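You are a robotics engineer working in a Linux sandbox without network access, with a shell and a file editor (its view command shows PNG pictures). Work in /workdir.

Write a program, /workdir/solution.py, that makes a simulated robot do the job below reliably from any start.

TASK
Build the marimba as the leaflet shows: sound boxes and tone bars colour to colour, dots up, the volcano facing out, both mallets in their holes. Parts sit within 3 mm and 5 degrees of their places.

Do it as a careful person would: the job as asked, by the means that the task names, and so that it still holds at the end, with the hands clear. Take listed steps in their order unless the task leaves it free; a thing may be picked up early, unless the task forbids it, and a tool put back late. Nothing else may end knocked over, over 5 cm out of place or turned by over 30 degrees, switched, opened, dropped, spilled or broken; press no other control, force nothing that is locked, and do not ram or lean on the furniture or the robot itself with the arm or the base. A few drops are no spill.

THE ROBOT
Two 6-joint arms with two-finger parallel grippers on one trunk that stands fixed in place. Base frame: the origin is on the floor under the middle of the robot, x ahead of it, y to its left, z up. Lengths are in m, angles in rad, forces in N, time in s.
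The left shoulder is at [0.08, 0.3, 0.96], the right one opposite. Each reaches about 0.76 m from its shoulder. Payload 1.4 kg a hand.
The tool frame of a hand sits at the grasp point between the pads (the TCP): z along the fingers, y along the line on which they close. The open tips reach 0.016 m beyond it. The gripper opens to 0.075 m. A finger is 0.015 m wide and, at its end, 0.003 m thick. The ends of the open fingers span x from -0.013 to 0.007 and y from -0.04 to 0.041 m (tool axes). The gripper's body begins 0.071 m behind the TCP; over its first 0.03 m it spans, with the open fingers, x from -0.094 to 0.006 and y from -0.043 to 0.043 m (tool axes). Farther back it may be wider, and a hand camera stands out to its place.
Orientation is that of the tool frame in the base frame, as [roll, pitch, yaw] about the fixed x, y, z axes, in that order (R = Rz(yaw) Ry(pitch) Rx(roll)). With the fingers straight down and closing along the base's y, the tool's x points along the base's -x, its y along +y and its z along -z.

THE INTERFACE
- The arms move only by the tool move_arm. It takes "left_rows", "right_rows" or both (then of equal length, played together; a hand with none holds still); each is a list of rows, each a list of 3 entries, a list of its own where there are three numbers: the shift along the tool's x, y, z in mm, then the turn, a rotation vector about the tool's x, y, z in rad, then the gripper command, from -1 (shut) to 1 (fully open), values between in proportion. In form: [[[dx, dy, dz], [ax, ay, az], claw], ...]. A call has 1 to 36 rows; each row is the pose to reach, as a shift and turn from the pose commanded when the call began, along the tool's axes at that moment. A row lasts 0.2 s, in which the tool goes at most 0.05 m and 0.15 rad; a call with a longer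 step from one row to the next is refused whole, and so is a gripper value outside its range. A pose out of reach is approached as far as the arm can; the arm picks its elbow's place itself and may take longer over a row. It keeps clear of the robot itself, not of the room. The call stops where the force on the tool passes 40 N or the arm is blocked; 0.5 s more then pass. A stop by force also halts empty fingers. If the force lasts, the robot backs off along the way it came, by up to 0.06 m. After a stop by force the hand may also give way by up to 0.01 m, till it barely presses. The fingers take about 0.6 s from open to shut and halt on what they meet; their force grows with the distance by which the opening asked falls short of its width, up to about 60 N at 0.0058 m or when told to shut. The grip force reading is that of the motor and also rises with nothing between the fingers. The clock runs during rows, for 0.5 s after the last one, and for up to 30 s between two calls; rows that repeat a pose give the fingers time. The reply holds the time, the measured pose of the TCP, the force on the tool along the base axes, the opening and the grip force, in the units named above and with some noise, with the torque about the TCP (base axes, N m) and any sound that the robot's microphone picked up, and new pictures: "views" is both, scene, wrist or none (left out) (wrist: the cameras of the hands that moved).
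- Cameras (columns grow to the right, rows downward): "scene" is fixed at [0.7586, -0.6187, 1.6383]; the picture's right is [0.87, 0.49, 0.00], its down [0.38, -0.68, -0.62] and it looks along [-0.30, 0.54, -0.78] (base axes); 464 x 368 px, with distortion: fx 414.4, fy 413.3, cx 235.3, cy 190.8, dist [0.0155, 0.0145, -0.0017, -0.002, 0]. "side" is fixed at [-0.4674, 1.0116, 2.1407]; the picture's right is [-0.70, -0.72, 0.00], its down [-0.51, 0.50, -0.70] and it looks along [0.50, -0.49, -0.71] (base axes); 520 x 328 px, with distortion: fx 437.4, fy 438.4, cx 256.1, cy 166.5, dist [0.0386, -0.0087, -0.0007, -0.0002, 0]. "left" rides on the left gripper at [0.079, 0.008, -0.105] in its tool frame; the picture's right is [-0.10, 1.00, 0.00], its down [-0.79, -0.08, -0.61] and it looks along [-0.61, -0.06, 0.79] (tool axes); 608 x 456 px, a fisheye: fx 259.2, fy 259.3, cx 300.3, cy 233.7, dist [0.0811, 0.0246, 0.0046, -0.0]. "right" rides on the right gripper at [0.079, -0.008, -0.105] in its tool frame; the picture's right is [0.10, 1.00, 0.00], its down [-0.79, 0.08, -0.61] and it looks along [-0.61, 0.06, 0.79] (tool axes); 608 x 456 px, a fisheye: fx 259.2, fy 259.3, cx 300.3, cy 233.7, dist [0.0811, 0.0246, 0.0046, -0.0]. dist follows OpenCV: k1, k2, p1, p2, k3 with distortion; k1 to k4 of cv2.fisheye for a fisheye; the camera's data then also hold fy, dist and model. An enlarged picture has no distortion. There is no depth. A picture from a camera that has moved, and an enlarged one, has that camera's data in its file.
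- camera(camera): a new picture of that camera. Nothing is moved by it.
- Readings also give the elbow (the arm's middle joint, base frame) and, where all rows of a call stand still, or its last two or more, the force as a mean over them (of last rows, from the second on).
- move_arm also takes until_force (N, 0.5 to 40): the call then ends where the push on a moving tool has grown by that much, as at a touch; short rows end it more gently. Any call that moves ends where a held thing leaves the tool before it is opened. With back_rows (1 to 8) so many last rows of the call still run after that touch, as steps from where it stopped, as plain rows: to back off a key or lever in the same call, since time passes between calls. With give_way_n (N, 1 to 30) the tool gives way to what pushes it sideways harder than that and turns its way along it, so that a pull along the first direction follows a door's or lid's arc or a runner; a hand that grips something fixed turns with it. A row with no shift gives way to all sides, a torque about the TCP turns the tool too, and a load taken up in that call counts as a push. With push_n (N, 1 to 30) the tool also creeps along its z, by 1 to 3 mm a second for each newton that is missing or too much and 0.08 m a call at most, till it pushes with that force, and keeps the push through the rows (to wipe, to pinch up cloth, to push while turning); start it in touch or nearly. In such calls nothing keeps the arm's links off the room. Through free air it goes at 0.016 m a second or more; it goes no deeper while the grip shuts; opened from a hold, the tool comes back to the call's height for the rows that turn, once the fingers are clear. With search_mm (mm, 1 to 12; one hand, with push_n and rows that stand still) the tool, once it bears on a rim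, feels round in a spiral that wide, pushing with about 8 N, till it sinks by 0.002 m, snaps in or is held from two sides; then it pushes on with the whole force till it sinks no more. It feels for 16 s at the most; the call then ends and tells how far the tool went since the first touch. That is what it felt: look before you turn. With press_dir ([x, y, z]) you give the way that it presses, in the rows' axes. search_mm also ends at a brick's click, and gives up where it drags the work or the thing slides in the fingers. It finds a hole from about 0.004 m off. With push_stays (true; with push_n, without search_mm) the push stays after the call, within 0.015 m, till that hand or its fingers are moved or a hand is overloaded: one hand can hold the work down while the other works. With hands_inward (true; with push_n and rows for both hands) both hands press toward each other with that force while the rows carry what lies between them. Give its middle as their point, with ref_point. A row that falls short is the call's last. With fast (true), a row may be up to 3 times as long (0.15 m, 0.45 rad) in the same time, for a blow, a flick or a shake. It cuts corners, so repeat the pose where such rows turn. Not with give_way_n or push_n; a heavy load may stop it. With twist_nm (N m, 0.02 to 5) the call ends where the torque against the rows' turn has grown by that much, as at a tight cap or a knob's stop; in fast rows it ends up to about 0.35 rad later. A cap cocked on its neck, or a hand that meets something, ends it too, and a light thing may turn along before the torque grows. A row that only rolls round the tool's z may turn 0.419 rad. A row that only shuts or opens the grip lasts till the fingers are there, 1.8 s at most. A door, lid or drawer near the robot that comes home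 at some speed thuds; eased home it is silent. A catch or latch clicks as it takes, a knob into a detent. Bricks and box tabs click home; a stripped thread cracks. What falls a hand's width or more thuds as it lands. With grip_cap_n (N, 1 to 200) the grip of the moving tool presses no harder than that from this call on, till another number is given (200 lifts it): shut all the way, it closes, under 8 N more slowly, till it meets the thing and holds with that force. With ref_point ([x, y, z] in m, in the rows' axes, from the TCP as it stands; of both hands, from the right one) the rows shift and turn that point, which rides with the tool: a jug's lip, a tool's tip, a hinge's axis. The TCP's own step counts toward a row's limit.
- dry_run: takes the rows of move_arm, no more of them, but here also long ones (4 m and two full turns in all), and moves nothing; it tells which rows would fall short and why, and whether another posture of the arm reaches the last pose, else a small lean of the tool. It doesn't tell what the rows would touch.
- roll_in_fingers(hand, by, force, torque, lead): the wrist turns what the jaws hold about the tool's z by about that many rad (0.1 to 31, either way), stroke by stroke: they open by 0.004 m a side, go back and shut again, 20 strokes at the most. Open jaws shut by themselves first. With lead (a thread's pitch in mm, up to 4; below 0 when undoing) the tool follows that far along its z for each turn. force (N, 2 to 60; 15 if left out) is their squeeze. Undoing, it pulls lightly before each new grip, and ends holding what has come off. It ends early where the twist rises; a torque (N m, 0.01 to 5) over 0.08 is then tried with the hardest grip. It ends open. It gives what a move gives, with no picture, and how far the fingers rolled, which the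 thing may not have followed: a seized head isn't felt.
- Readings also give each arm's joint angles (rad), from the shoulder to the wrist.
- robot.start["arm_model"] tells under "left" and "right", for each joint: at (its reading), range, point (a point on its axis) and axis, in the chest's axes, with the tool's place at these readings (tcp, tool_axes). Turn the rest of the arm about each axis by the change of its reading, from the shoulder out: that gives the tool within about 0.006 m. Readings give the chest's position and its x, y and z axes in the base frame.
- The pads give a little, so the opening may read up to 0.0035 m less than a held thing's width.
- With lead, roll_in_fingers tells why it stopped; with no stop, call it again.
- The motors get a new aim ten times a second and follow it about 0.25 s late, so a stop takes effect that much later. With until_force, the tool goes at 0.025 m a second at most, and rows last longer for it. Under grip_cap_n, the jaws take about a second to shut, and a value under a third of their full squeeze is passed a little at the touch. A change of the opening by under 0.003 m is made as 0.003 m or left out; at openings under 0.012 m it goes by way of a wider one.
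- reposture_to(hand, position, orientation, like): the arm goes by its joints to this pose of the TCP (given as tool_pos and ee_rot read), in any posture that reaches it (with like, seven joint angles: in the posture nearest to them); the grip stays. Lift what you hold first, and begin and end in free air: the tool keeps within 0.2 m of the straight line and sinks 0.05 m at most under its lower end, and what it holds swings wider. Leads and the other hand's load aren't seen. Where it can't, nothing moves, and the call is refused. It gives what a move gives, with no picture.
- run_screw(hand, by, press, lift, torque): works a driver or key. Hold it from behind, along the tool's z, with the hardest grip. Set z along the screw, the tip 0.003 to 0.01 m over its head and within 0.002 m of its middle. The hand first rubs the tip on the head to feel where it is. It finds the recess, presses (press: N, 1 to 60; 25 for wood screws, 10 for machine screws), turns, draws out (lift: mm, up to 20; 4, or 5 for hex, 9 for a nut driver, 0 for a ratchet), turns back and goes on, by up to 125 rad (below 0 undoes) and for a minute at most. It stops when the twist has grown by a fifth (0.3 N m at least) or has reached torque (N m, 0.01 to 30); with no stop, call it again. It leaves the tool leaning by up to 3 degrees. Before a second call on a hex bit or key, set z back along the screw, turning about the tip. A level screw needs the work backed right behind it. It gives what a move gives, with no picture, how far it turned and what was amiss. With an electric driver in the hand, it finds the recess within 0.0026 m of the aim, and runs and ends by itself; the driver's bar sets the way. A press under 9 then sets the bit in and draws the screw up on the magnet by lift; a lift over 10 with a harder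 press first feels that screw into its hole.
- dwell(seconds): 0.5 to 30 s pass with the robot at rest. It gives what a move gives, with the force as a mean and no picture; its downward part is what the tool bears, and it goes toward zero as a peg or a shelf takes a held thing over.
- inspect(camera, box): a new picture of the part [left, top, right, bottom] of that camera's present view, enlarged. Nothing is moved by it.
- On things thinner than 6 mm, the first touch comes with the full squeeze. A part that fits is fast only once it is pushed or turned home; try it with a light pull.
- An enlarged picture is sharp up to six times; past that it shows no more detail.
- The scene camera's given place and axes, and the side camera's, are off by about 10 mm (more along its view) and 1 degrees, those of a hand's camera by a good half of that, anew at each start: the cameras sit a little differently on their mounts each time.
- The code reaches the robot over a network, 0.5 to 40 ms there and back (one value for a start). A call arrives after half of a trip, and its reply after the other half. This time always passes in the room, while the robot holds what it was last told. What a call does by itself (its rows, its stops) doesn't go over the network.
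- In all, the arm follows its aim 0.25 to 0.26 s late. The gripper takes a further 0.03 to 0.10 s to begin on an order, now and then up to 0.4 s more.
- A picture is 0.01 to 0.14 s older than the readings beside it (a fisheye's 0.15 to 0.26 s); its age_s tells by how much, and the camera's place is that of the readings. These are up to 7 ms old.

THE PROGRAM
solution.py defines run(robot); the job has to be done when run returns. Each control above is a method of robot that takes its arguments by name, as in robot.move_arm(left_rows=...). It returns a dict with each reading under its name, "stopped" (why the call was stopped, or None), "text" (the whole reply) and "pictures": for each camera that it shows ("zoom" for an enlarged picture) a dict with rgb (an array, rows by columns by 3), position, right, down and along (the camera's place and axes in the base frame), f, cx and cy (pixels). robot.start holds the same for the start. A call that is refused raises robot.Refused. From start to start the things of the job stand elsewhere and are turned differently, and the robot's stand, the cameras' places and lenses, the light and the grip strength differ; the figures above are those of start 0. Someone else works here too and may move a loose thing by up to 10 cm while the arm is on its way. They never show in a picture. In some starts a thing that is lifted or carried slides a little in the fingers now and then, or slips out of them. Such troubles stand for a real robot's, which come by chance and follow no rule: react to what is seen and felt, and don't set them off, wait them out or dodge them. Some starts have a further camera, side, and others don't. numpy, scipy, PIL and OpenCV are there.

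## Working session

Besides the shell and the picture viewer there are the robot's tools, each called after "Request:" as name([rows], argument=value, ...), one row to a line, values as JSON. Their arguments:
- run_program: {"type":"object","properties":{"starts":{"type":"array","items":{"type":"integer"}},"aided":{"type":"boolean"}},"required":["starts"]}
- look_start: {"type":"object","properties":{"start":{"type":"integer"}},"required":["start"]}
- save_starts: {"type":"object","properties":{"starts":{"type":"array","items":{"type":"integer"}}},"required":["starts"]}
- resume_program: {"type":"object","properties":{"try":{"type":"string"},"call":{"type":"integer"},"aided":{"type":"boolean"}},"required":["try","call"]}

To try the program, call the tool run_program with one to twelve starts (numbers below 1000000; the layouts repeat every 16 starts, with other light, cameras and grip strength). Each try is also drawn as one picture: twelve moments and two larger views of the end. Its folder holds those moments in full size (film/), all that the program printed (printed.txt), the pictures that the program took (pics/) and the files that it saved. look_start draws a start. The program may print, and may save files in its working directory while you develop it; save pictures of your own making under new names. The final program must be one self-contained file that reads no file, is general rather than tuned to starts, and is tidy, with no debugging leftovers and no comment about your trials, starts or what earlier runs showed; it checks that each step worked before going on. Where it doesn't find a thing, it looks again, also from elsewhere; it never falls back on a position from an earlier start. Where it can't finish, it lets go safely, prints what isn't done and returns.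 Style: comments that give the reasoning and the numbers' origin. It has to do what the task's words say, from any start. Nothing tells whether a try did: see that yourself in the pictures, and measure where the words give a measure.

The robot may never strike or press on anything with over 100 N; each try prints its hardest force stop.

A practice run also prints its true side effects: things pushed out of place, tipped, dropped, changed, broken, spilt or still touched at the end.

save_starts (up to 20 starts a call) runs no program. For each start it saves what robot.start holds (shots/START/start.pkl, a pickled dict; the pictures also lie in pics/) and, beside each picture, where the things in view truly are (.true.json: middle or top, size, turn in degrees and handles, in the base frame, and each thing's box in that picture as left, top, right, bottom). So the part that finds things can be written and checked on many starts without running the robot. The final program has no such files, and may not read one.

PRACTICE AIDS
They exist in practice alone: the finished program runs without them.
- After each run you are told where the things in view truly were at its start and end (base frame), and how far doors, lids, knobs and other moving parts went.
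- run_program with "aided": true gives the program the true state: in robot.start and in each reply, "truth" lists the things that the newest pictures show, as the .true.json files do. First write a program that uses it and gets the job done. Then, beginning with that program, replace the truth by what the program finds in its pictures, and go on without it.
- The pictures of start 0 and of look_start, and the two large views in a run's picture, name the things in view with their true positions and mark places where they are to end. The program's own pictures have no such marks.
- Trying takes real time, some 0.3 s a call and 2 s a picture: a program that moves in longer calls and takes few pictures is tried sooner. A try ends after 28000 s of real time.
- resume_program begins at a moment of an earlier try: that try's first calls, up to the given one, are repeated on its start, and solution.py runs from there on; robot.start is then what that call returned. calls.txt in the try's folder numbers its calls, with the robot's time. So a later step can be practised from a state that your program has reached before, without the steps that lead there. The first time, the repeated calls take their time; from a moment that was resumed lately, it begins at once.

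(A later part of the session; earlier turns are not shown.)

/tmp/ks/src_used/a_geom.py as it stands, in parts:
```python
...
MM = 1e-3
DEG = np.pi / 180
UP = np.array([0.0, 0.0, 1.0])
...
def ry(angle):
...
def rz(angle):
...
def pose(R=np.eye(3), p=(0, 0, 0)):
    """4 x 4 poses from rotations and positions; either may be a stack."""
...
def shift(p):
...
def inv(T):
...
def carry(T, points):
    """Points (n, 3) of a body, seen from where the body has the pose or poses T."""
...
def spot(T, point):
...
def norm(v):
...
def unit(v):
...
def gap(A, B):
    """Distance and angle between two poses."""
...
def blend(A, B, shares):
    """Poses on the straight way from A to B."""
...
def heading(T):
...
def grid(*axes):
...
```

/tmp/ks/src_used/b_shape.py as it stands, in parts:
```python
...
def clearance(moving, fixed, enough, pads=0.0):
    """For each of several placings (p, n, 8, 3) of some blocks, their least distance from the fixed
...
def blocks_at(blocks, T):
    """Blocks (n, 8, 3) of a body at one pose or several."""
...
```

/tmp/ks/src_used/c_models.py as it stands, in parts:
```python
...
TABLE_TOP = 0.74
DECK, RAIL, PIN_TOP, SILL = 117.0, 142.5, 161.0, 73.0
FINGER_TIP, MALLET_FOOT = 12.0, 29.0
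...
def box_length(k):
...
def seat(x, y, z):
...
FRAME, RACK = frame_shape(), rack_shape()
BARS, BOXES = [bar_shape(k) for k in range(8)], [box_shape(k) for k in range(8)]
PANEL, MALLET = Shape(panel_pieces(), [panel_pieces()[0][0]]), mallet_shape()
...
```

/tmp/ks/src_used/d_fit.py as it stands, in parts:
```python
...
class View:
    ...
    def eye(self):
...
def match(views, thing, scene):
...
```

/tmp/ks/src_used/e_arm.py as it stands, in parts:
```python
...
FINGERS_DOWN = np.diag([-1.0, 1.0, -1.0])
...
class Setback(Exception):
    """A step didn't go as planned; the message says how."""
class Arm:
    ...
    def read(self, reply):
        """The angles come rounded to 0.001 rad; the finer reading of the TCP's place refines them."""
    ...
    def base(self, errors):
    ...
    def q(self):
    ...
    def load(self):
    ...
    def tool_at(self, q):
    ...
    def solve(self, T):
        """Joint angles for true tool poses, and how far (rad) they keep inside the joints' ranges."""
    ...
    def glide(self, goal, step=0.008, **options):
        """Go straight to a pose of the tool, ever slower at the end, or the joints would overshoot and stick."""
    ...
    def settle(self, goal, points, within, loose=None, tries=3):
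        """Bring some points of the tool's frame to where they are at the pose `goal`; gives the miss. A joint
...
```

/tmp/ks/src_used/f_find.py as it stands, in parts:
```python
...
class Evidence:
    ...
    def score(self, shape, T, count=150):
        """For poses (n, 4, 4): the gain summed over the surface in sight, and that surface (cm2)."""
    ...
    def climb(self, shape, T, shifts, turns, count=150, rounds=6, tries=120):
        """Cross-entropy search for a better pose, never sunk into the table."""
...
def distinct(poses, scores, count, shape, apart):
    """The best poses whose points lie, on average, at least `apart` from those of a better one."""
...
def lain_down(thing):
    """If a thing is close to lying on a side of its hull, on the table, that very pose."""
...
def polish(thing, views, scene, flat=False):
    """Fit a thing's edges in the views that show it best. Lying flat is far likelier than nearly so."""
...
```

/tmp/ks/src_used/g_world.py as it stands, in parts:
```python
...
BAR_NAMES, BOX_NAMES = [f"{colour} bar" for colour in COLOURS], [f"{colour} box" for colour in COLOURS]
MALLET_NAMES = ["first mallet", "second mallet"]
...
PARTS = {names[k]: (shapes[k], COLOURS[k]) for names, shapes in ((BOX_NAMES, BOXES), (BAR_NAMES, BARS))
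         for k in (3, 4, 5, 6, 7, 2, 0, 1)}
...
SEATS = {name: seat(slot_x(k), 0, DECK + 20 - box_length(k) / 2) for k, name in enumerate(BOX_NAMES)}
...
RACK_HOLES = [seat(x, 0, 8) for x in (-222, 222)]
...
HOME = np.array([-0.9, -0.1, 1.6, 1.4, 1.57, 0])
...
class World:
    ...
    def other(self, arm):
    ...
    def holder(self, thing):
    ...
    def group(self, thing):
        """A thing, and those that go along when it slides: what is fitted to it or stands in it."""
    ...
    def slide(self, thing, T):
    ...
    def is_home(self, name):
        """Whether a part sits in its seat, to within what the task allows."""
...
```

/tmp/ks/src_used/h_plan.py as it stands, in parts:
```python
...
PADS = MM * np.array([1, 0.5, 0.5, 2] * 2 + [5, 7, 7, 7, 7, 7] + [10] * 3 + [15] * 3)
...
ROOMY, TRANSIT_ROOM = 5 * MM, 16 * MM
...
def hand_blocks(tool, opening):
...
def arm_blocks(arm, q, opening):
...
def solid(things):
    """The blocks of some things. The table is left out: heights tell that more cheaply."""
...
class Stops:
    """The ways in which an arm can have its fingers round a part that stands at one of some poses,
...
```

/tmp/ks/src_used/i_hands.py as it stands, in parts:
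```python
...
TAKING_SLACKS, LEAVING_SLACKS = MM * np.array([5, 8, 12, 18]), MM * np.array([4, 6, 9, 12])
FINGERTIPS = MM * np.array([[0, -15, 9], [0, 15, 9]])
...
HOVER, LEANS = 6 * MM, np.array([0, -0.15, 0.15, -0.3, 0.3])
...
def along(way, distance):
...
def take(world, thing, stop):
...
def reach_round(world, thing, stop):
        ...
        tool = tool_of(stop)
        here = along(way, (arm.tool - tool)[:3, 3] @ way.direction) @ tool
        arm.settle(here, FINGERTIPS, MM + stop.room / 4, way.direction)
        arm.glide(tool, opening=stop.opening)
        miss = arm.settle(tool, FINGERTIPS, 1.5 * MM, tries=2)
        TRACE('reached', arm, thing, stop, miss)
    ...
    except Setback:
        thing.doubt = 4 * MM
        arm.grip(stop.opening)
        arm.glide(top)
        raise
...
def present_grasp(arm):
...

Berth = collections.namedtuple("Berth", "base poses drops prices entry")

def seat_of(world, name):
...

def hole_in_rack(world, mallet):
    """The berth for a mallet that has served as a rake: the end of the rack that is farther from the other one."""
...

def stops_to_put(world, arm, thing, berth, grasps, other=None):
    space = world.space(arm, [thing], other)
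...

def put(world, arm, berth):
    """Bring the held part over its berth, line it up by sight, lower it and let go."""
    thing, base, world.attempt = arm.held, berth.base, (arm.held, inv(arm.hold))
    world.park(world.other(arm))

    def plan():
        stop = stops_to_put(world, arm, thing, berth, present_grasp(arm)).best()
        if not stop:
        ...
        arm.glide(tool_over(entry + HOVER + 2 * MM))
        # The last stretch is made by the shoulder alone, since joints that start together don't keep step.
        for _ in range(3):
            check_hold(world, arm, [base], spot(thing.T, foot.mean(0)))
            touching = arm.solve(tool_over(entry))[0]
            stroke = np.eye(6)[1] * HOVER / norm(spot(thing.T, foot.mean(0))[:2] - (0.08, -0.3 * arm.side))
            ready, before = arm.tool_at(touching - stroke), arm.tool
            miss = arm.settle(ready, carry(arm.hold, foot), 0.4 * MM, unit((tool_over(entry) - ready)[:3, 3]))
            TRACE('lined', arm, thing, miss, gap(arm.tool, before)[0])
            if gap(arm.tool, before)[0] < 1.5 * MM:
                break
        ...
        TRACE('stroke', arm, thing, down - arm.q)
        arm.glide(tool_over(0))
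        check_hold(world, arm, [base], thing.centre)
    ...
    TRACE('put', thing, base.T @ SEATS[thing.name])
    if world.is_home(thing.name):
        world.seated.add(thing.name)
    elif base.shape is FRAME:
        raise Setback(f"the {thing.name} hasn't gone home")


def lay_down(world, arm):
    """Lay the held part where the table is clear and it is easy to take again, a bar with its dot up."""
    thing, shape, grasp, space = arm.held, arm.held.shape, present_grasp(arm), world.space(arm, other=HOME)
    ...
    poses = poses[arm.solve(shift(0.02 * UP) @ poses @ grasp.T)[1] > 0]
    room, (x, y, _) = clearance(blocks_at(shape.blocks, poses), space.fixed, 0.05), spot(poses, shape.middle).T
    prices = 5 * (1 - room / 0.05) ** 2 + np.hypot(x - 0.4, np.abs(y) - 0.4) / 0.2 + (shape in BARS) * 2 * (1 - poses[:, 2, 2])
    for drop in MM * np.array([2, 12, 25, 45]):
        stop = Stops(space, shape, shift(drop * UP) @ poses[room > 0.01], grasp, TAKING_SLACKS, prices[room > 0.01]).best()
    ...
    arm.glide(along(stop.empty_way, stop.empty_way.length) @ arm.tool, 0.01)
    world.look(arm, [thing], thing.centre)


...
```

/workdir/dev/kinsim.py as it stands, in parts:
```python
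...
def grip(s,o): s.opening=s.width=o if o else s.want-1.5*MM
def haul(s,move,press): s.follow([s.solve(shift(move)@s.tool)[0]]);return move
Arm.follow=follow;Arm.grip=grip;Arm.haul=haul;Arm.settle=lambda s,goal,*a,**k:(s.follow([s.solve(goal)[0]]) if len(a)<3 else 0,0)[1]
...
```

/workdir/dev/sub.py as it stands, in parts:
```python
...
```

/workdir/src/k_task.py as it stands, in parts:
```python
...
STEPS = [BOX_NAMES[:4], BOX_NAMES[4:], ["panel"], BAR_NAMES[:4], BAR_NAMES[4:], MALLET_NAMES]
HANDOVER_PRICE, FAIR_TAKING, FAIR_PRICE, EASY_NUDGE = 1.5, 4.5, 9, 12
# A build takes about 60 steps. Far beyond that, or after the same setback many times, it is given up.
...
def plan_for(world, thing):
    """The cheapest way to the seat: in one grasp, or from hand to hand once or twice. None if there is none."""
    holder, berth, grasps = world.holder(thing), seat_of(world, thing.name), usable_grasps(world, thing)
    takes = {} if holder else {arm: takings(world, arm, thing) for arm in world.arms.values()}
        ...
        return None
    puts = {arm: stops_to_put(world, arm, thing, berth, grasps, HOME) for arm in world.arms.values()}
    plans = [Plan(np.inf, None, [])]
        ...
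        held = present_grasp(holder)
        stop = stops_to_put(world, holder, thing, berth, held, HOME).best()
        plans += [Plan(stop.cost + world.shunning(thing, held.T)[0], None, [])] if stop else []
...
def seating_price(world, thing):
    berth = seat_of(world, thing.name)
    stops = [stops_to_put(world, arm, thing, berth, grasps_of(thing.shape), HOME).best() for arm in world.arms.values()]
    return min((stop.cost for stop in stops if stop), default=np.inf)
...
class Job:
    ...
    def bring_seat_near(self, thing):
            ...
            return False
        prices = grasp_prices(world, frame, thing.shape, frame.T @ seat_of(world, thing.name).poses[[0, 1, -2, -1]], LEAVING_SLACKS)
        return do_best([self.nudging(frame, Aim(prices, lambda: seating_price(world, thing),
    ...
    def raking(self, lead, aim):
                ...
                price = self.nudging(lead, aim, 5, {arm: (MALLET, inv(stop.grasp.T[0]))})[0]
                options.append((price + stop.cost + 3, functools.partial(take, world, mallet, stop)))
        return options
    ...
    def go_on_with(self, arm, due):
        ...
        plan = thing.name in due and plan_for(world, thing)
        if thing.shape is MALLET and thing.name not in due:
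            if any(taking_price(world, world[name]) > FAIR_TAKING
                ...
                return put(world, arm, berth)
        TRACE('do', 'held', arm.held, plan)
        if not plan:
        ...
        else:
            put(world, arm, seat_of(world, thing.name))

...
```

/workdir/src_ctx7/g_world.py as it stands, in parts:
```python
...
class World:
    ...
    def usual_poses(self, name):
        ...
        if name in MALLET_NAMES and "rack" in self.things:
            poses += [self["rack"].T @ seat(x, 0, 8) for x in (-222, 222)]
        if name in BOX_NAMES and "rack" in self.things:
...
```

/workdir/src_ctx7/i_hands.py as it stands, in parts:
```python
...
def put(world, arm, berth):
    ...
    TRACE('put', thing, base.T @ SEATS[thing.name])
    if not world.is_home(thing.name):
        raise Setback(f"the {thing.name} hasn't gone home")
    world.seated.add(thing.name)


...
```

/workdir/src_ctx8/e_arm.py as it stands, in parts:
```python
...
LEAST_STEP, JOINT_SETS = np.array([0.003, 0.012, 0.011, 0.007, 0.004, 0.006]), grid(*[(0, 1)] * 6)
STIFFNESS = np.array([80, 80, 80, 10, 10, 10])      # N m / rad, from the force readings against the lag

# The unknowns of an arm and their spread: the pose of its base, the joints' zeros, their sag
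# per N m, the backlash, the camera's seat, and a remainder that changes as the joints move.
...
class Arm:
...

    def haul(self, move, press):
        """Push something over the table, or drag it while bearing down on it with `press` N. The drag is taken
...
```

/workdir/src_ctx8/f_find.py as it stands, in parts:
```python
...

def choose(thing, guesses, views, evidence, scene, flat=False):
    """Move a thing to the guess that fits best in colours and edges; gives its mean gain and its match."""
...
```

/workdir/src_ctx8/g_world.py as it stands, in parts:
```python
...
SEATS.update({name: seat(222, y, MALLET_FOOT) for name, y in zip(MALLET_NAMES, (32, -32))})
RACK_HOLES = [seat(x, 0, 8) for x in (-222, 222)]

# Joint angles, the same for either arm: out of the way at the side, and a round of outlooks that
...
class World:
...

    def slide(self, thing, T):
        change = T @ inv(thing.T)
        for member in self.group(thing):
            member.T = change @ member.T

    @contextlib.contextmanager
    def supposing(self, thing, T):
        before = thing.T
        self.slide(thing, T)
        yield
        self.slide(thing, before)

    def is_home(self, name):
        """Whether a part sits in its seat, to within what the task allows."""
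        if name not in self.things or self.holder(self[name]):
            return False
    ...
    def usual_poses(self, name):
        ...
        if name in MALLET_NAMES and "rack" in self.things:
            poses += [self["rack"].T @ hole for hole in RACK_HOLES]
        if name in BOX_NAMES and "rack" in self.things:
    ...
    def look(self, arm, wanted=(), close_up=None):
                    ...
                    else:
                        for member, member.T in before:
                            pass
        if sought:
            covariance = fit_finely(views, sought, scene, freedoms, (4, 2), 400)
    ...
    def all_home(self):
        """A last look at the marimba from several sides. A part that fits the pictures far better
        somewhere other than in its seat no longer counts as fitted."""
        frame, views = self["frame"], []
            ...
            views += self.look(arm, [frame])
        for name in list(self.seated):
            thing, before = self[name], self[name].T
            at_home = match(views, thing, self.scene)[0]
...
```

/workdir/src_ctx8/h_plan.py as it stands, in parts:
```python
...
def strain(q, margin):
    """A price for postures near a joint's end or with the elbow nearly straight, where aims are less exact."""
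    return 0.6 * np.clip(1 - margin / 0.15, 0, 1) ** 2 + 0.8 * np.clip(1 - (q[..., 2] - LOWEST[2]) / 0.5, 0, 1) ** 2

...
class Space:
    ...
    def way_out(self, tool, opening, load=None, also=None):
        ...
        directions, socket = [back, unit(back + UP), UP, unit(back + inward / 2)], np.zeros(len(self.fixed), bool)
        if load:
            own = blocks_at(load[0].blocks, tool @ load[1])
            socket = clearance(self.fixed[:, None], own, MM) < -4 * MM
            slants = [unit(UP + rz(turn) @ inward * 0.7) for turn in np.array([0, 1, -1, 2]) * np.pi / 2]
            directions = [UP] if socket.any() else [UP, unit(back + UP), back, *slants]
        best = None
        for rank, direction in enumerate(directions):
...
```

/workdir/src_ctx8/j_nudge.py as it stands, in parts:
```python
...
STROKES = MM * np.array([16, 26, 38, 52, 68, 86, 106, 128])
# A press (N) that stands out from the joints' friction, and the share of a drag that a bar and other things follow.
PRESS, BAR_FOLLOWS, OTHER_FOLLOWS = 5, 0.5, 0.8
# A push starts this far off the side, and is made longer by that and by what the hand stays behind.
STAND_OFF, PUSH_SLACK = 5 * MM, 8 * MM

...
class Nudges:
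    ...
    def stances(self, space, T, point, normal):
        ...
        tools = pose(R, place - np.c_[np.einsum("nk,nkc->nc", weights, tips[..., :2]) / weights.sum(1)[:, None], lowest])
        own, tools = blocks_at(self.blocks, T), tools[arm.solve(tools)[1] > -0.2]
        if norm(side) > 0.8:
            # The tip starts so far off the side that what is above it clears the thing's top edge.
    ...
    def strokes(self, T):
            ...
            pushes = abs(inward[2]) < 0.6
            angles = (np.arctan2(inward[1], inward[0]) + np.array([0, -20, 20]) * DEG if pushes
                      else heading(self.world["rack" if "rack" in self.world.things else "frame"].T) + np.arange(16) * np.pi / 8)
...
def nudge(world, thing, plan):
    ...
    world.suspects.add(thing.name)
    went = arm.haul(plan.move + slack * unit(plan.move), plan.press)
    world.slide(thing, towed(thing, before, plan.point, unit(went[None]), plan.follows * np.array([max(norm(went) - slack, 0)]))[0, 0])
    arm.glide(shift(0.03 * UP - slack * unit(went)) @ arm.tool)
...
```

```bash
cd /workdir; export OMP_NUM_THREADS=1; PYTHONPATH=dev python - <<'EOF'
from sub import *
# 1 numerical safety
cut('g',"    def slide(self, thing, T):","    def is_home",'''    def slide(self, thing, T):
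        change = T @ inv(thing.T)
        change = pose(rz(heading(change)), change[:3, 3])       # made exact, or rounding errors would feed on themselves
        for member in self.group(thing):
            member.T = change @ member.T

    @contextlib.contextmanager
    def supposing(self, thing, T):
        before = [(member, member.T) for member in self.group(thing)]
        self.slide(thing, T)
        yield
        for member, T in before:
            member.T = T

''')
# 2 last look
sub('g','''        """A last look at the marimba from several sides. A part that fits the pictures far better
        somewhere other than in its seat no longer counts as fitted."""''','''        """A last look at the marimba from several sides. A part that fits the pictures far better somewhere
        other than in its seat no longer counts as fitted. The boxes, seen home before, are under the bars now."""''')
sub('g',"        for name in list(self.seated):\n            thing, before","        for name in self.seated - set(BOX_NAMES):\n            thing, before")
sub('g',"RACK_HOLES = [seat(x, 0, 8) for x in (-222, 222)]\n","")
sub('g',"@ hole for hole in RACK_HOLES]","@ seat(x, 0, 8) for x in (-222, 222)]")
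# 3 quarter roll
cut('f',"def choose(",None,'''def quarter_rolled(thing):
    T = thing.T @ pose(rz(np.pi / 2))
    return shift((carry(thing.T, thing.shape.hull)[:, 2].min() - carry(T, thing.shape.hull)[:, 2].min()) * UP) @ T


def choose(thing, guesses, views, evidence, scene, flat=False):
    """Move a thing to the guess that fits best in colours and edges; gives its mean gain and its match.
    A box is nearly square, so it is also tried on its other side."""
    def tried(T):
        thing.T = T
        edges = polish(thing, views, scene, flat)
        total, seen = evidence.score(thing.shape, thing.T[None], 600)[:, 0]
        return total * (edges + 0.2) ** np.sign(total), total / (seen + 5), edges, thing.T

    if not guesses:
        return 0, 0
    scores = evidence.score(thing.shape, np.array(guesses), 400)[0]
    good = scores >= scores.max() - 0.4 * abs(scores.max())
    best = max(map(tried, distinct(np.array(guesses)[good], scores[good], 4, thing.shape, 0.004)), key=lambda result: result[0])
    if thing.shape in BOXES and not flat:
        thing.T = best[3]
        best = max(best, tried(evidence.climb(thing.shape, quarter_rolled(thing), 0.003, 0.04, rounds=3)), key=lambda result: result[0])
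    _, gain, edges, thing.T = best
    return gain, edges
''')
sub('g','''                        for member, member.T in before:
                            pass
''','''                        for member, T in before:
                            member.T = T
            if agreement < 0.62 and thing.shape in BOXES and not self.holder(thing) and lain_down(thing) is not None:
                before, thing.T = thing.T, quarter_rolled(thing)
                if polish(thing, views, scene) < agreement + 0.12:
                    thing.T = before
''')
# 4 careful entry
sub('i','''        here = along(way, (arm.tool - tool)[:3, 3] @ way.direction) @ tool
        arm.settle(here, FINGERTIPS, MM + stop.room / 4, way.direction)
        arm.glide(tool, opening=stop.opening)
''','''        if stop.room < 0.7 * ROOMY:
            # Up to where narrower jaws would just meet the part, the hand is steered as finely as it can be.
            backs = np.arange(0, way.length, MM)
            hands = hand_blocks(shift(np.outer(backs, way.direction)) @ tool, stop.grasp.width[0] - 4 * MM)
            entry = along(way, backs[(clearance(hands, solid([thing]), MM) > 0).argmax()] - 3 * MM) @ tool
            arm.glide(arm.before_dip(entry, FINGERTIPS, HOVER + 2 * MM), opening=stop.opening)
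            arm.line_up(entry, FINGERTIPS, HOVER + 2 * MM)
            arm.dip(entry, FINGERTIPS)
        else:
            arm.settle(along(way, (arm.tool - tool)[:3, 3] @ way.direction) @ tool, FINGERTIPS, 2 * MM, way.direction)
        arm.glide(tool, opening=stop.opening)
''')
sub('i','''        thing.doubt = 4 * MM
        arm.grip(stop.opening)''','''        thing.doubt = 4 * MM
        world.suspects.add(thing.name)
        arm.grip(stop.opening)''')
cut('i',"        # The last stretch is made by the shoulder alone","        arm.glide(tool_over(0))",'''        for _ in range(3):
            check_hold(world, arm, [base], spot(thing.T, foot.mean(0)))
            before, miss = arm.tool, arm.line_up(tool_over(entry), carry(arm.hold, foot), HOVER)
            TRACE('lined', arm, thing, miss, gap(arm.tool, before)[0])
            if gap(arm.tool, before)[0] < 1.5 * MM:
                break
        arm.dip(tool_over(entry), carry(arm.hold, foot), min(entry, 1.3 * HOVER))
''')
cut('e',"    def haul(self",None,'''    # Joints that start together don't keep step, so a narrow place is entered by a dip of the shoulder alone.

    def shoulder_turn(self, goal, points, height):
        return np.eye(6)[1] * height / norm(spot(goal, points.mean(0))[:2] - (0.08, -0.3 * self.side))

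    def before_dip(self, goal, points, height):
        return self.tool_at(self.solve(goal)[0] - self.shoulder_turn(goal, points, height))

    def line_up(self, goal, points, height):
        """Bring some points of the tool's frame to where a dip by `height` leads them to the pose `goal`."""
        ready = self.before_dip(goal, points, height)
        return self.settle(ready, points, 0.4 * MM, unit(spot(goal - ready, points.mean(0))))

    def dip(self, goal, points, beyond=0.0):
        down = np.where(np.eye(6)[1], self.solve(goal)[0], self.q) + self.shoulder_turn(goal, points, beyond)
        self.follow(np.linspace(self.q, down, 4)[1:])

    def haul(self, move, press, drag):
        """Push something over the table, or drag it while bearing down on it with `press` N. The force that it takes
        is first put at `drag`, then corrected by how far the hand stays behind: it gives 6 mm for each newton."""
        if press:
            self.glide(shift(-3 * MM * UP) @ self.tool, force=-press * UP)
        start, way, force, done, miss = self.tool, unit(move), drag * unit(move) - press * UP, 0.0, np.zeros(3)
        for _ in range(int(norm(move) / 0.013) + 12):
            done = min(done + np.clip(0.022 - miss @ way, 0, 0.013), norm(move))
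            goal = shift(done * way) @ start
            reply = self.follow(np.linspace(self.q, self.solve(goal)[0], 4)[1:], force=force)
            miss = (goal - self.tool)[:3, 3]
            TRACE('haul', miss * 1000, force, reply[self.name + '_force'])
            force = force + 140 * miss * [1, 1, not press]
            if miss[2] > 8 * MM or norm(force) > MOST_PUSH or (done == norm(move) and miss @ way < 4 * MM):
                break
        return (self.tool - start)[:3, 3] * [1, 1, 0]
''')
sub('e',"from the force readings against the lag\n","from the force readings against the lag\nMOST_PUSH = 19                                      # N; much more, and the soft wrist lags so far that it counts as blocked\n")
sub('h',"+ 0.8 * np.clip(1 - (q[..., 2]","+ 1.8 * np.clip(1 - (q[..., 2]")
# 6 no more putting back into the rack
cut('i',"def hole_in_rack","def stops_to_put","")
cut('i','Berth = collections','def put(world','''Berth = collections.namedtuple("Berth", "poses drops entry")


def berth_of(name):
    """Where a part may be let go, in the frame's axes: at its seat or so little above that it only slides home.
    `entry` is how far above the seat it enters what guides it."""
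    turns = np.array([0, np.pi])
    if name in BOX_NAMES:
        entry, drops = box_length(BOX_NAMES.index(name)) - 20, np.array([3, 8, 15, 24, 34])
    elif name in BAR_NAMES:
        entry, drops = PIN_TOP - RAIL, np.array([2, 6, 10])
    elif name in MALLET_NAMES:
        entry, drops, turns = DECK - MALLET_FOOT, np.array([4, 16, 30]), np.arange(0, 360, 20) * DEG
    else:
        entry, drops, turns = DECK - SILL, np.array([3, 12, 24]), np.zeros(1)
    drop, turn = grid(drops * MM, turns).T
    return Berth(shift(np.outer(drop, UP)) @ SEATS[name] @ pose(rz(turn)), drop, entry * MM)


def stops_to_put(world, arm, thing, grasps, other=None):
    space, berth = world.space(arm, [thing], other), berth_of(thing.name)
    return Stops(space, thing.shape, world["frame"].T @ berth.poses, grasps, LEAVING_SLACKS, berth.drops / 0.02)


''')
sub('i','''def put(world, arm, berth):
    """Bring the held part over its berth, line it up by sight, lower it and let go."""
    thing, base, world.attempt = arm.held, berth.base, (arm.held, inv(arm.hold))
''','''def put(world, arm):
    """Bring the held part over its seat, line it up by sight, lower it and let go."""
    thing, base, berth, world.attempt = arm.held, world["frame"], berth_of(arm.held.name), (arm.held, inv(arm.hold))
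''')
sub('i',"stops_to_put(world, arm, thing, berth, present_grasp(arm))","stops_to_put(world, arm, thing, present_grasp(arm))")
sub('i','''    if world.is_home(thing.name):
        world.seated.add(thing.name)
    elif base.shape is FRAME:
        raise Setback(f"the {thing.name} hasn't gone home")
''','''    if not world.is_home(thing.name):
        raise Setback(f"the {thing.name} hasn't gone home")
    world.seated.add(thing.name)
''')
s=open('src/i_hands.py').read();a=s.index('def put(');b=s.index('def lay_down');import re
s=s[:a]+re.sub(r'\bbase\b','frame',s[a:b])+s[b:];open('src/i_hands.py','w').write(s)
sub('i','''    room, (x, y, _) = clearance(blocks_at(shape.blocks, poses), space.fixed, 0.05), spot(poses, shape.middle).T
    prices = 5 * (1 - room / 0.05) ** 2 + np.hypot(x - 0.4, np.abs(y) - 0.4) / 0.2 + (shape in BARS) * 2 * (1 - poses[:, 2, 2])
''','''    room, (x, y, z) = clearance(blocks_at(shape.blocks, poses), space.fixed, 0.05), spot(poses, shape.middle).T
    prices = (5 * (1 - room / 0.05) ** 2 + np.hypot(x - 0.4, np.abs(y) - 0.4) / 0.2 + (z - TABLE_TOP) / 0.004
              + (shape in BARS) * 2 * (1 - poses[:, 2, 2]))
''')
sub('i',"easy to take again, a bar with its dot up.","easy to take again: on its flattest side, a bar dot up.")
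sub('k',"holder, berth, grasps = world.holder(thing), seat_of(world, thing.name), usable_grasps(world, thing)","holder, grasps = world.holder(thing), usable_grasps(world, thing)")
sub('k',"stops_to_put(world, arm, thing, berth, grasps, HOME)","stops_to_put(world, arm, thing, grasps, HOME)")
sub('k',"stops_to_put(world, holder, thing, berth, held, HOME)","stops_to_put(world, holder, thing, held, HOME)")
sub('k','''    berth = seat_of(world, thing.name)
    stops = [stops_to_put(world, arm, thing, berth, grasps_of''','''    stops = [stops_to_put(world, arm, thing, grasps_of''')
sub('k',"seat_of(world, thing.name).poses","berth_of(thing.name).poses")
cut('k',"        if thing.shape is MALLET and thing.name not in due:","        TRACE('do', 'held'",'''        if thing.shape is MALLET and thing.name not in due and any(
                taking_price(world, world[name]) > EASY_TAKING and do_best([self.nudging(*self.freeing(world[name]), 5, {arm: arm.load})])
                for name in due):
            return
''')
sub('k',"put(world, arm, seat_of(world, thing.name))","put(world, arm)")
sub('k',"HANDOVER_PRICE, FAIR_TAKING, FAIR_PRICE, EASY_NUDGE = 1.5, 4.5, 9, 12","HANDOVER_PRICE, EASY_TAKING, FAIR_TAKING, FAIR_PRICE, EASY_NUDGE = 1.5, 2.8, 4.5, 9, 12")
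sub('k',"price + stop.cost + 3, functools","price + stop.cost + 6, functools")
# nudges
sub('j','''# A press (N) that stands out from the joints' friction, and the share of a drag that a bar and other things follow.
PRESS, BAR_FOLLOWS, OTHER_FOLLOWS = 5, 0.5, 0.8''','''# A press (N) that stands out from the joints' friction, the least force that slides the frame,
# and the share of a drag that a bar and other things follow.
PRESS, FRAME_DRAG, BAR_FOLLOWS, OTHER_FOLLOWS = 5, 6, 0.5, 0.8''')
sub('j',"STAND_OFF, PUSH_SLACK = 5 * MM, 8 * MM","STAND_OFF, PUSH_SLACK = 5 * MM, 12 * MM")
sub('j',"    went = arm.haul(plan.move + slack * unit(plan.move), plan.press)\n","    went = arm.haul(plan.move + slack * unit(plan.move), plan.press, FRAME_DRAG if thing.shape is FRAME else 0.4 * plan.press)\n")
sub('j','''        own, tools = blocks_at(self.blocks, T), tools[arm.solve(tools)[1] > -0.2]
''','''        if load:
            # A smooth stick that leans over the thing would only ride up on its edge.
            sticks = R @ load[1][:3, 2]
            tools = shift(-2 * MM * UP) @ tools[sticks @ side > -0.35 * sticks[:, 2]]
        own, tools = blocks_at(self.blocks, T), tools[arm.solve(tools)[1] > -0.2]
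''')
sub('j',"np.array([0, -20, 20]) * DEG if pushes","np.array([0, -1, 1]) * (10 if any(self.loads.values()) else 20) * DEG if pushes")
sub('j','''    world.look(arm, [thing], thing.centre)
    TRACE('nudged\'''','''    swept = blocks_at(thing.shape.blocks, blend(before, thing.T, np.linspace(0.2, 1, 5))).reshape(-1, 8, 3)
    world.suspects |= {other.name for other in world.scene if other.name in PARTS and other not in [*world.group(thing), arm.held]
                       and other.name not in world.seated and clearance(solid([other])[None], swept, MM)[0] < -2 * MM}
    world.look(arm, [thing], thing.centre)
    TRACE('nudged\'''')
EOF
sed -i "s/def haul(s,move,press):/def haul(s,move,press,drag):/" dev/kinsim.py; grep -n "seat_of\|RACK_HOLES" src/*.py dev/kinsim.py dev/dbg.py; grep -n -A3 "^def spot\|^def carry\|^def blend" src/a_geom.py; cd dev; time python kinsim.py 8 2>&1 | tail -5
```

```text
66:def carry(T, points):
67-    """Points (n, 3) of a body, seen from where the body has the pose or poses T."""
68-    return np.asarray(points) @ np.swapaxes(T[..., :3, :3], -1, -2) + T[..., None, :3, 3]
69-
--
71:def spot(T, point):
72-    return T[..., :3, :3] @ np.asarray(point, float) + T[..., :3, 3]
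73-
74-
--
97:def blend(A, B, shares):
98-    """Poses on the straight way from A to B."""
99-    shares = np.asarray(shares, float)[..., None]
100-    turn = rlog(A[:3, :3].T @ B[:3, :3])
L8 seated 19 94s sim 687s ...[9.4] | drag greenB L(15,35) | greenB L5.9 H p0.6 ..| purpleB L4.0 H p0.3 .....[6.8] | drag yellowb L(20,48) | yellowb L6.4 H p0.3 ...[5.1] | push pinkb L(-99,-39) ...
real	1m36.751s
user	1m25.217s
sys	0m1.463s
```

```bash
cd /workdir/dev; export OMP_NUM_THREADS=1; (nohup python kinsim.py 6 9 4 3 11 5 > /tmp/k1.txt 2>&1 &) ; timeout 560 python -m cProfile -o /tmp/p.prof kinsim.py 7 | tail -3; python -c "
import pstats;p=pstats.Stats('/tmp/p.prof');p.sort_stats('cumtime').print_stats(38)" | cut -c1-130 | tail -42 | sed -E 's/ +/ /g'; sed -n '/^def block_axes/,$p' ../src/b_shape.py
```

```text
L7 seated 19 120s sim 641s .......[10.8] | drag tealB L(1,-128) [6.2] | drag tealB R(1,-128) .......| purpleb R4.1 H p0.8 .[10.0] | push tealb L(4,68) [5.9] | push tealb L(-97,42) ...

 ncalls tottime percall cumtime percall filename:lineno(function)
 444/1 0.003 0.000 121.137 121.137 {built-in method builtins.exec}
 1 0.000 0.000 121.137 121.137 kinsim.py:1(<module>)
 1 0.010 0.010 119.541 119.541 kinsim.py:48(simulate)
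 46 0.044 0.001 119.249 2.592 /workdir/src/k_task.py:236(step)
 14805 15.611 0.001 97.445 0.007 /workdir/src/b_shape.py:178(clearance)
 6634 1.107 0.000 82.418 0.012 /workdir/src/h_plan.py:121(room)
 51 0.039 0.001 64.989 1.274 /workdir/src/k_task.py:28(plan_for)
 463789 60.982 0.000 60.982 0.000 {method 'reduce' of 'numpy.ufunc' objects}
 295 0.779 0.003 60.040 0.204 /workdir/src/h_plan.py:280(__init__)
 5 0.000 0.000 50.350 10.070 /workdir/src/k_task.py:196(make_way)
 152 0.008 0.000 47.846 0.315 /workdir/src/i_hands.py:121(stops_to_put)
 4 0.001 0.000 44.896 11.224 /workdir/src/k_task.py:115(nudging)
 4 0.031 0.008 44.874 11.219 /workdir/src/j_nudge.py:150(first)
 6726 0.060 0.000 36.714 0.005 /workdir/src/j_nudge.py:106(strokes)
 384 0.107 0.000 34.960 0.091 /workdir/src/j_nudge.py:71(stances)
 22 0.006 0.000 29.711 1.351 /workdir/src/k_task.py:211(go_on_with)
 30474 5.952 0.000 28.984 0.001 /workdir/src/b_shape.py:170(block_axes)
 124594 0.083 0.000 22.949 0.000 {method 'min' of 'numpy.ndarray' objects}
 146916 0.069 0.000 21.341 0.000 {method 'max' of 'numpy.ndarray' objects}
 1411 0.004 0.000 16.780 0.012 /workdir/src/j_nudge.py:101(room)
 90662 2.356 0.000 11.627 0.000 /workdir/src/a_geom.py:87(unit)
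 2895 0.035 0.000 10.480 0.004 /workdir/src/h_plan.py:305(__getitem__)
 2767 0.149 0.000 10.387 0.004 /workdir/src/h_plan.py:139(way_out)
 110448 0.129 0.000 9.394 0.000 /workdir/src/a_geom.py:83(norm)
 50182 0.041 0.000 9.186 0.000 {method 'sum' of 'numpy.ndarray' objects}
 6654 1.454 0.000 7.587 0.001 /workdir/src/h_plan.py:26(arm_blocks)
 135 0.003 0.000 6.759 0.050 /workdir/src/h_plan.py:316(some)
 20 0.000 0.000 6.601 0.330 /workdir/src/j_nudge.py:248(prices)
 60 0.001 0.000 6.601 0.110 /workdir/src/j_nudge.py:250(<genexpr>)
 16 0.000 0.000 6.559 0.410 /workdir/src/k_task.py:152(<lambda>)
 16 0.000 0.000 6.559 0.410 /workdir/src/k_task.py:140(rough)
 78 0.001 0.000 5.926 0.076 /workdir/src/k_task.py:20(takings)
 103 0.002 0.000 5.780 0.056 /workdir/src/i_hands.py:20(stops_to_take)


def block_axes(corners):
    """The six face normals and the three edge directions of blocks (n, 8, 3)."""
    c = corners.reshape(-1, 2, 2, 2, 3)
    faces = np.stack([c[:, 0], c[:, 1], c[:, :, 0], c[:, :, 1], c[:, :, :, 0], c[:, :, :, 1]], 1)
    normals = np.cross(faces[:, :, 1, 1] - faces[:, :, 0, 0], faces[:, :, 1, 0] - faces[:, :, 0, 1])
    return unit(normals), unit((faces[:, 1::2] - faces[:, ::2]).sum((2, 3)))


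def clearance(moving, fixed, enough, pads=0.0):
    """For each of several placings (p, n, 8, 3) of some blocks, their least distance from the fixed
    blocks (m, 8, 3), or (p, m, 8, 3) if those differ too, less each moving block's pad. It is the
    widest gap along any separating axis: below zero in an overlap, and never more than `enough`."""
    moving, fixed = np.asarray(moving, np.float32), np.asarray(fixed, np.float32)
    pads, least = np.broadcast_to(pads, moving.shape[1]), np.full(len(moving), float(enough))
    low, high = moving.min(2) - (pads + enough)[:, None], moving.max(2) + (pads + enough)[:, None]
    if fixed.ndim == 3 and len(moving):
        fixed = fixed[((fixed.max(1) > low.min((0, 1))) & (fixed.min(1) < high.max((0, 1)))).all(1)]
    near, bottom, top = True, fixed.min(-2)[..., None, :, :], fixed.max(-2)[..., None, :, :]
    for axis in range(3):
        near = near & (low[..., axis, None] < top[..., axis]) & (high[..., axis, None] > bottom[..., axis])
    pairs = np.array(np.nonzero(near))
    for start in range(0, pairs.shape[1], 4000):
        placing, own, other = pairs[:, start:start + 4000]
        first, second = moving[placing, own], fixed[other] if fixed.ndim == 3 else fixed[placing, other]
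        (normals_1, edges_1), (normals_2, edges_2) = block_axes(first), block_axes(second)
        crossed = unit(np.cross(edges_1[:, :, None], edges_2[:, None]).reshape(-1, 9, 3) + [0, 0, 1e-6])
        axes = np.swapaxes(np.concatenate([normals_1, normals_2, crossed], 1), 1, 2).astype(np.float32)
        first, second = first @ axes, second @ axes
        gaps = np.maximum(first.min(1) - second.max(1), second.min(1) - first.max(1)).max(1)
        np.minimum.at(least, placing, gaps - pads[own])
    return least


def blocks_at(blocks, T):
    """Blocks (n, 8, 3) of a body at one pose or several."""
    return carry(T, blocks.reshape(-1, 3)).reshape(T.shape[:-2] + blocks.shape)
```

```bash
cd /workdir; export OMP_NUM_THREADS=1; grep -n "block_axes" src/*.py | grep -v "^src/b_shape.py:1[7-9]"; cp src/b_shape.py /tmp/b_old.py; PYTHONPATH=dev python - <<'EOF'
from sub import *
cut('b','def block_axes','def blocks_at','''def crossed(a, b):
    """Unit cross products of vectors whose coordinates run along the last axis but one."""
    c = np.stack([a[..., i, :] * b[..., j, :] - a[..., j, :] * b[..., i, :] for i, j in ((1, 2), (2, 0), (0, 1))], -2)
    c[..., 2, :] += 1e-12
    return c / np.sqrt((c * c).sum(-2, keepdims=True))


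def block_axes(corners):
    """The six face normals and the three edge directions of blocks (8, 3, n)."""
    c = corners.reshape(2, 2, 2, 3, -1)
    faces = np.stack([c[0], c[1], c[:, 0], c[:, 1], c[:, :, 0], c[:, :, 1]])
    return crossed(faces[:, 1, 1] - faces[:, 0, 0], faces[:, 1, 0] - faces[:, 0, 1]), (faces[1::2] - faces[::2]).sum((1, 2))


def clearance(moving, fixed, enough, pads=0.0):
    """For each of several placings (p, n, 8, 3) of some blocks, their least distance from the fixed
    blocks (m, 8, 3), or (p, m, 8, 3) if those differ too, less each moving block's pad. It is the
    widest gap along any separating axis: below zero in an overlap, and never more than `enough`.
    The long axes of the arrays are put last, which makes numpy several times faster."""
    moving, fixed = (np.ascontiguousarray(blocks.transpose(2, 3, 1, 0), np.float32)
                     for blocks in (moving, fixed if fixed.ndim == 4 else fixed[None]))
    pads, least = np.broadcast_to(np.float32(pads), moving.shape[2]), np.full(moving.shape[3], float(enough))
    reach, bottom, top = (pads + np.float32(enough))[:, None], fixed.min(0), fixed.max(0)
    low, high = moving.min(0) - reach, moving.max(0) + reach
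    own, other = np.nonzero(((low.min(2, initial=9)[:, :, None] < top.max(2, initial=-9)[:, None])
                             & (high.max(2, initial=-9)[:, :, None] > bottom.min(2, initial=9)[:, None])).all(0))
    near = True
    for axis in range(3):
        near = near & (low[axis, own] < top[axis, other]) & (high[axis, own] > bottom[axis, other])
    pair, placings = np.nonzero(near)
    for start in range(0, len(pair), 1500):
        k, placing = pair[start:start + 1500], placings[start:start + 1500]
        first, second = (blocks.reshape(8, 3, -1).take(number * blocks.shape[3] + placing % blocks.shape[3], 2)
                         for blocks, number in ((moving, own[k]), (fixed, other[k])))
        (normals_1, edges_1), (normals_2, edges_2) = block_axes(first), block_axes(second)
        axes = np.concatenate([normals_1, normals_2, crossed(edges_1[:, None], edges_2).reshape(9, 3, -1)])
        first, second = np.einsum("kdn,adn->kan", first, axes), np.einsum("kdn,adn->kan", second, axes)
        gaps = np.maximum(first.min(0) - second.max(0), second.min(0) - first.max(0)).max(0)
        np.minimum.at(least, placing, gaps - pads[own[k]])
    return least


''')
EOF
cd dev; cat > tc.py <<'EOF'
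from d2 import *
old={};old.update(lib.__dict__);s=open('/tmp/b_old.py').read();exec(s[s.index('def block_axes'):s.index('def blocks_at')],old)
w,_=restore(7,False);a=w.arms['left'];rng=np.random.default_rng(0)
for n in (1,30,3000):
    T=pose(rz(rng.uniform(-1,1,n))@ry(rng.uniform(-.6,0,n))@FINGERS_DOWN,rng.uniform((.25,-.1,.77),(.5,.4,.95),(n,3)));B=arm_blocks(a,a.solve(T)[0],.04);F=solid(w.scene)
    t=time.process_time();r0=old['clearance'](B,F,.01,PADS);t0=time.process_time()-t;t=time.process_time();r1=clearance(B,F,.01,PADS);t1=time.process_time()-t
    print(n,round(t0,4),round(t1,4),np.abs(r0-r1).max())
print(clearance(B[:0],F,.01,PADS),clearance(B[:5,:3],B[5:10],.3),old['clearance'](B[:5,:3],B[5:10],.3),clearance(B[:2],F[:0],.01))
EOF
python tc.py; cat /tmp/k1.txt
```

```text
1 0.0002 0.0001 0.0
30 0.0016 0.0006 6.045401096388403e-08
3000 0.1966 0.0363 2.082884311693789e-07
[] [0.03 0.17 0.09 0.04 0.19] [0.03 0.17 0.09 0.04 0.19] [0.01 0.01]
```

```bash
pkill -f kinsim; ps aux | head -30; cd /workdir; ls; wc -l src/*; cat /tmp/k1.txt
```

```text
USER       PID %CPU %MEM    VSZ   RSS TTY      STAT START   TIME COMMAND
root         1  0.2  0.3  67276 14212 ?        S<Ll 15:08   1:25 /process_api --firecracker-init --addr 0.0.0.0:2024 --max-ws-buffer-size 32768 --block-local-connections --log-vsock-port 5002 --control-vsock-port 5001 --listen-vsock-port 2024 --tcp-readiness-only --auth-required
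root         2  0.0  0.0      0     0 ?        S    15:08   0:00 [kthreadd]
root         3  0.0  0.0      0     0 ?        S    15:08   0:00 [pool_workqueue_release]
root         4  0.0  0.0      0     0 ?        I<   15:08   0:00 [kworker/R-rcu_gp]
root         5  0.0  0.0      0     0 ?        I<   15:08   0:00 [kworker/R-sync_wq]
root         6  0.0  0.0      0     0 ?        I<   15:08   0:00 [kworker/R-kvfree_rcu_reclaim]
root         7  0.0  0.0      0     0 ?        I<   15:08   0:00 [kworker/R-slub_flushwq]
root         8  0.0  0.0      0     0 ?        I<   15:08   0:00 [kworker/R-netns]
root        10  0.0  0.0      0     0 ?        I<   15:08   0:00 [kworker/0:0H-kblockd]
root        13  0.0  0.0      0     0 ?        I<   15:08   0:00 [kworker/R-mm_percpu_wq]
root        14  0.0  0.0      0     0 ?        S    15:08   0:00 [ksoftirqd/0]
root        15  0.0  0.0      0     0 ?        I    15:08   0:02 [rcu_preempt]
root        16  0.0  0.0      0     0 ?        S    15:08   0:00 [rcu_exp_par_gp_kthread_worker/0]
root        17  0.0  0.0      0     0 ?        S    15:08   0:00 [rcu_exp_gp_kthread_worker]
root        18  0.0  0.0      0     0 ?        S    15:08   0:00 [migration/0]
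root        19  0.0  0.0      0     0 ?        I<   15:08   0:00 [kworker/R-vmap_drain]
root        20  0.0  0.0      0     0 ?        I<   15:08   0:00 [kworker/R-vmap_drain_helpers]
root        21  0.0  0.0      0     0 ?        S    15:08   0:00 [cpuhp/0]
root        22  0.0  0.0      0     0 ?        S    15:08   0:00 [cpuhp/1]
root        23  0.0  0.0      0     0 ?        S    15:08   0:00 [migration/1]
root        24  0.0  0.0      0     0 ?        S    15:08   0:00 [ksoftirqd/1]
root        26  0.0  0.0      0     0 ?        I<   15:08   0:00 [kworker/1:0H-kblockd]
root        27  0.0  0.0      0     0 ?        S    15:08   0:00 [kdevtmpfs]
root        28  0.0  0.0      0     0 ?        I<   15:08   0:00 [kworker/R-inet_frag_wq]
root        29  0.0  0.0      0     0 ?        I    15:08   0:00 [rcu_tasks_kthread]
root        30  0.0  0.0      0     0 ?        I    15:08   0:00 [rcu_tasks_rude_kthread]
root        31  0.0  0.0      0     0 ?        I<   15:08   0:00 [kworker/R-cgroup_pidlist_destroy]
root        32  0.0  0.0      0     0 ?        S    15:08   0:00 [kauditd]
root        33  0.0  0.0      0     0 ?        S<   15:08   0:00 [pr/ttyS0]
__pycache__
data
dev
pics
runs
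shots
solution.py
src
src_ctx5
src_ctx6
src_ctx7
src_ctx8
start0
v
   114 src/a_geom.py
   214 src/b_shape.py
   148 src/c_models.py
   306 src/d_fit.py
   336 src/e_arm.py
   191 src/f_find.py
   532 src/g_world.py
   321 src/h_plan.py
   262 src/i_hands.py
   304 src/j_nudge.py
   318 src/k_task.py
  3046 total
```

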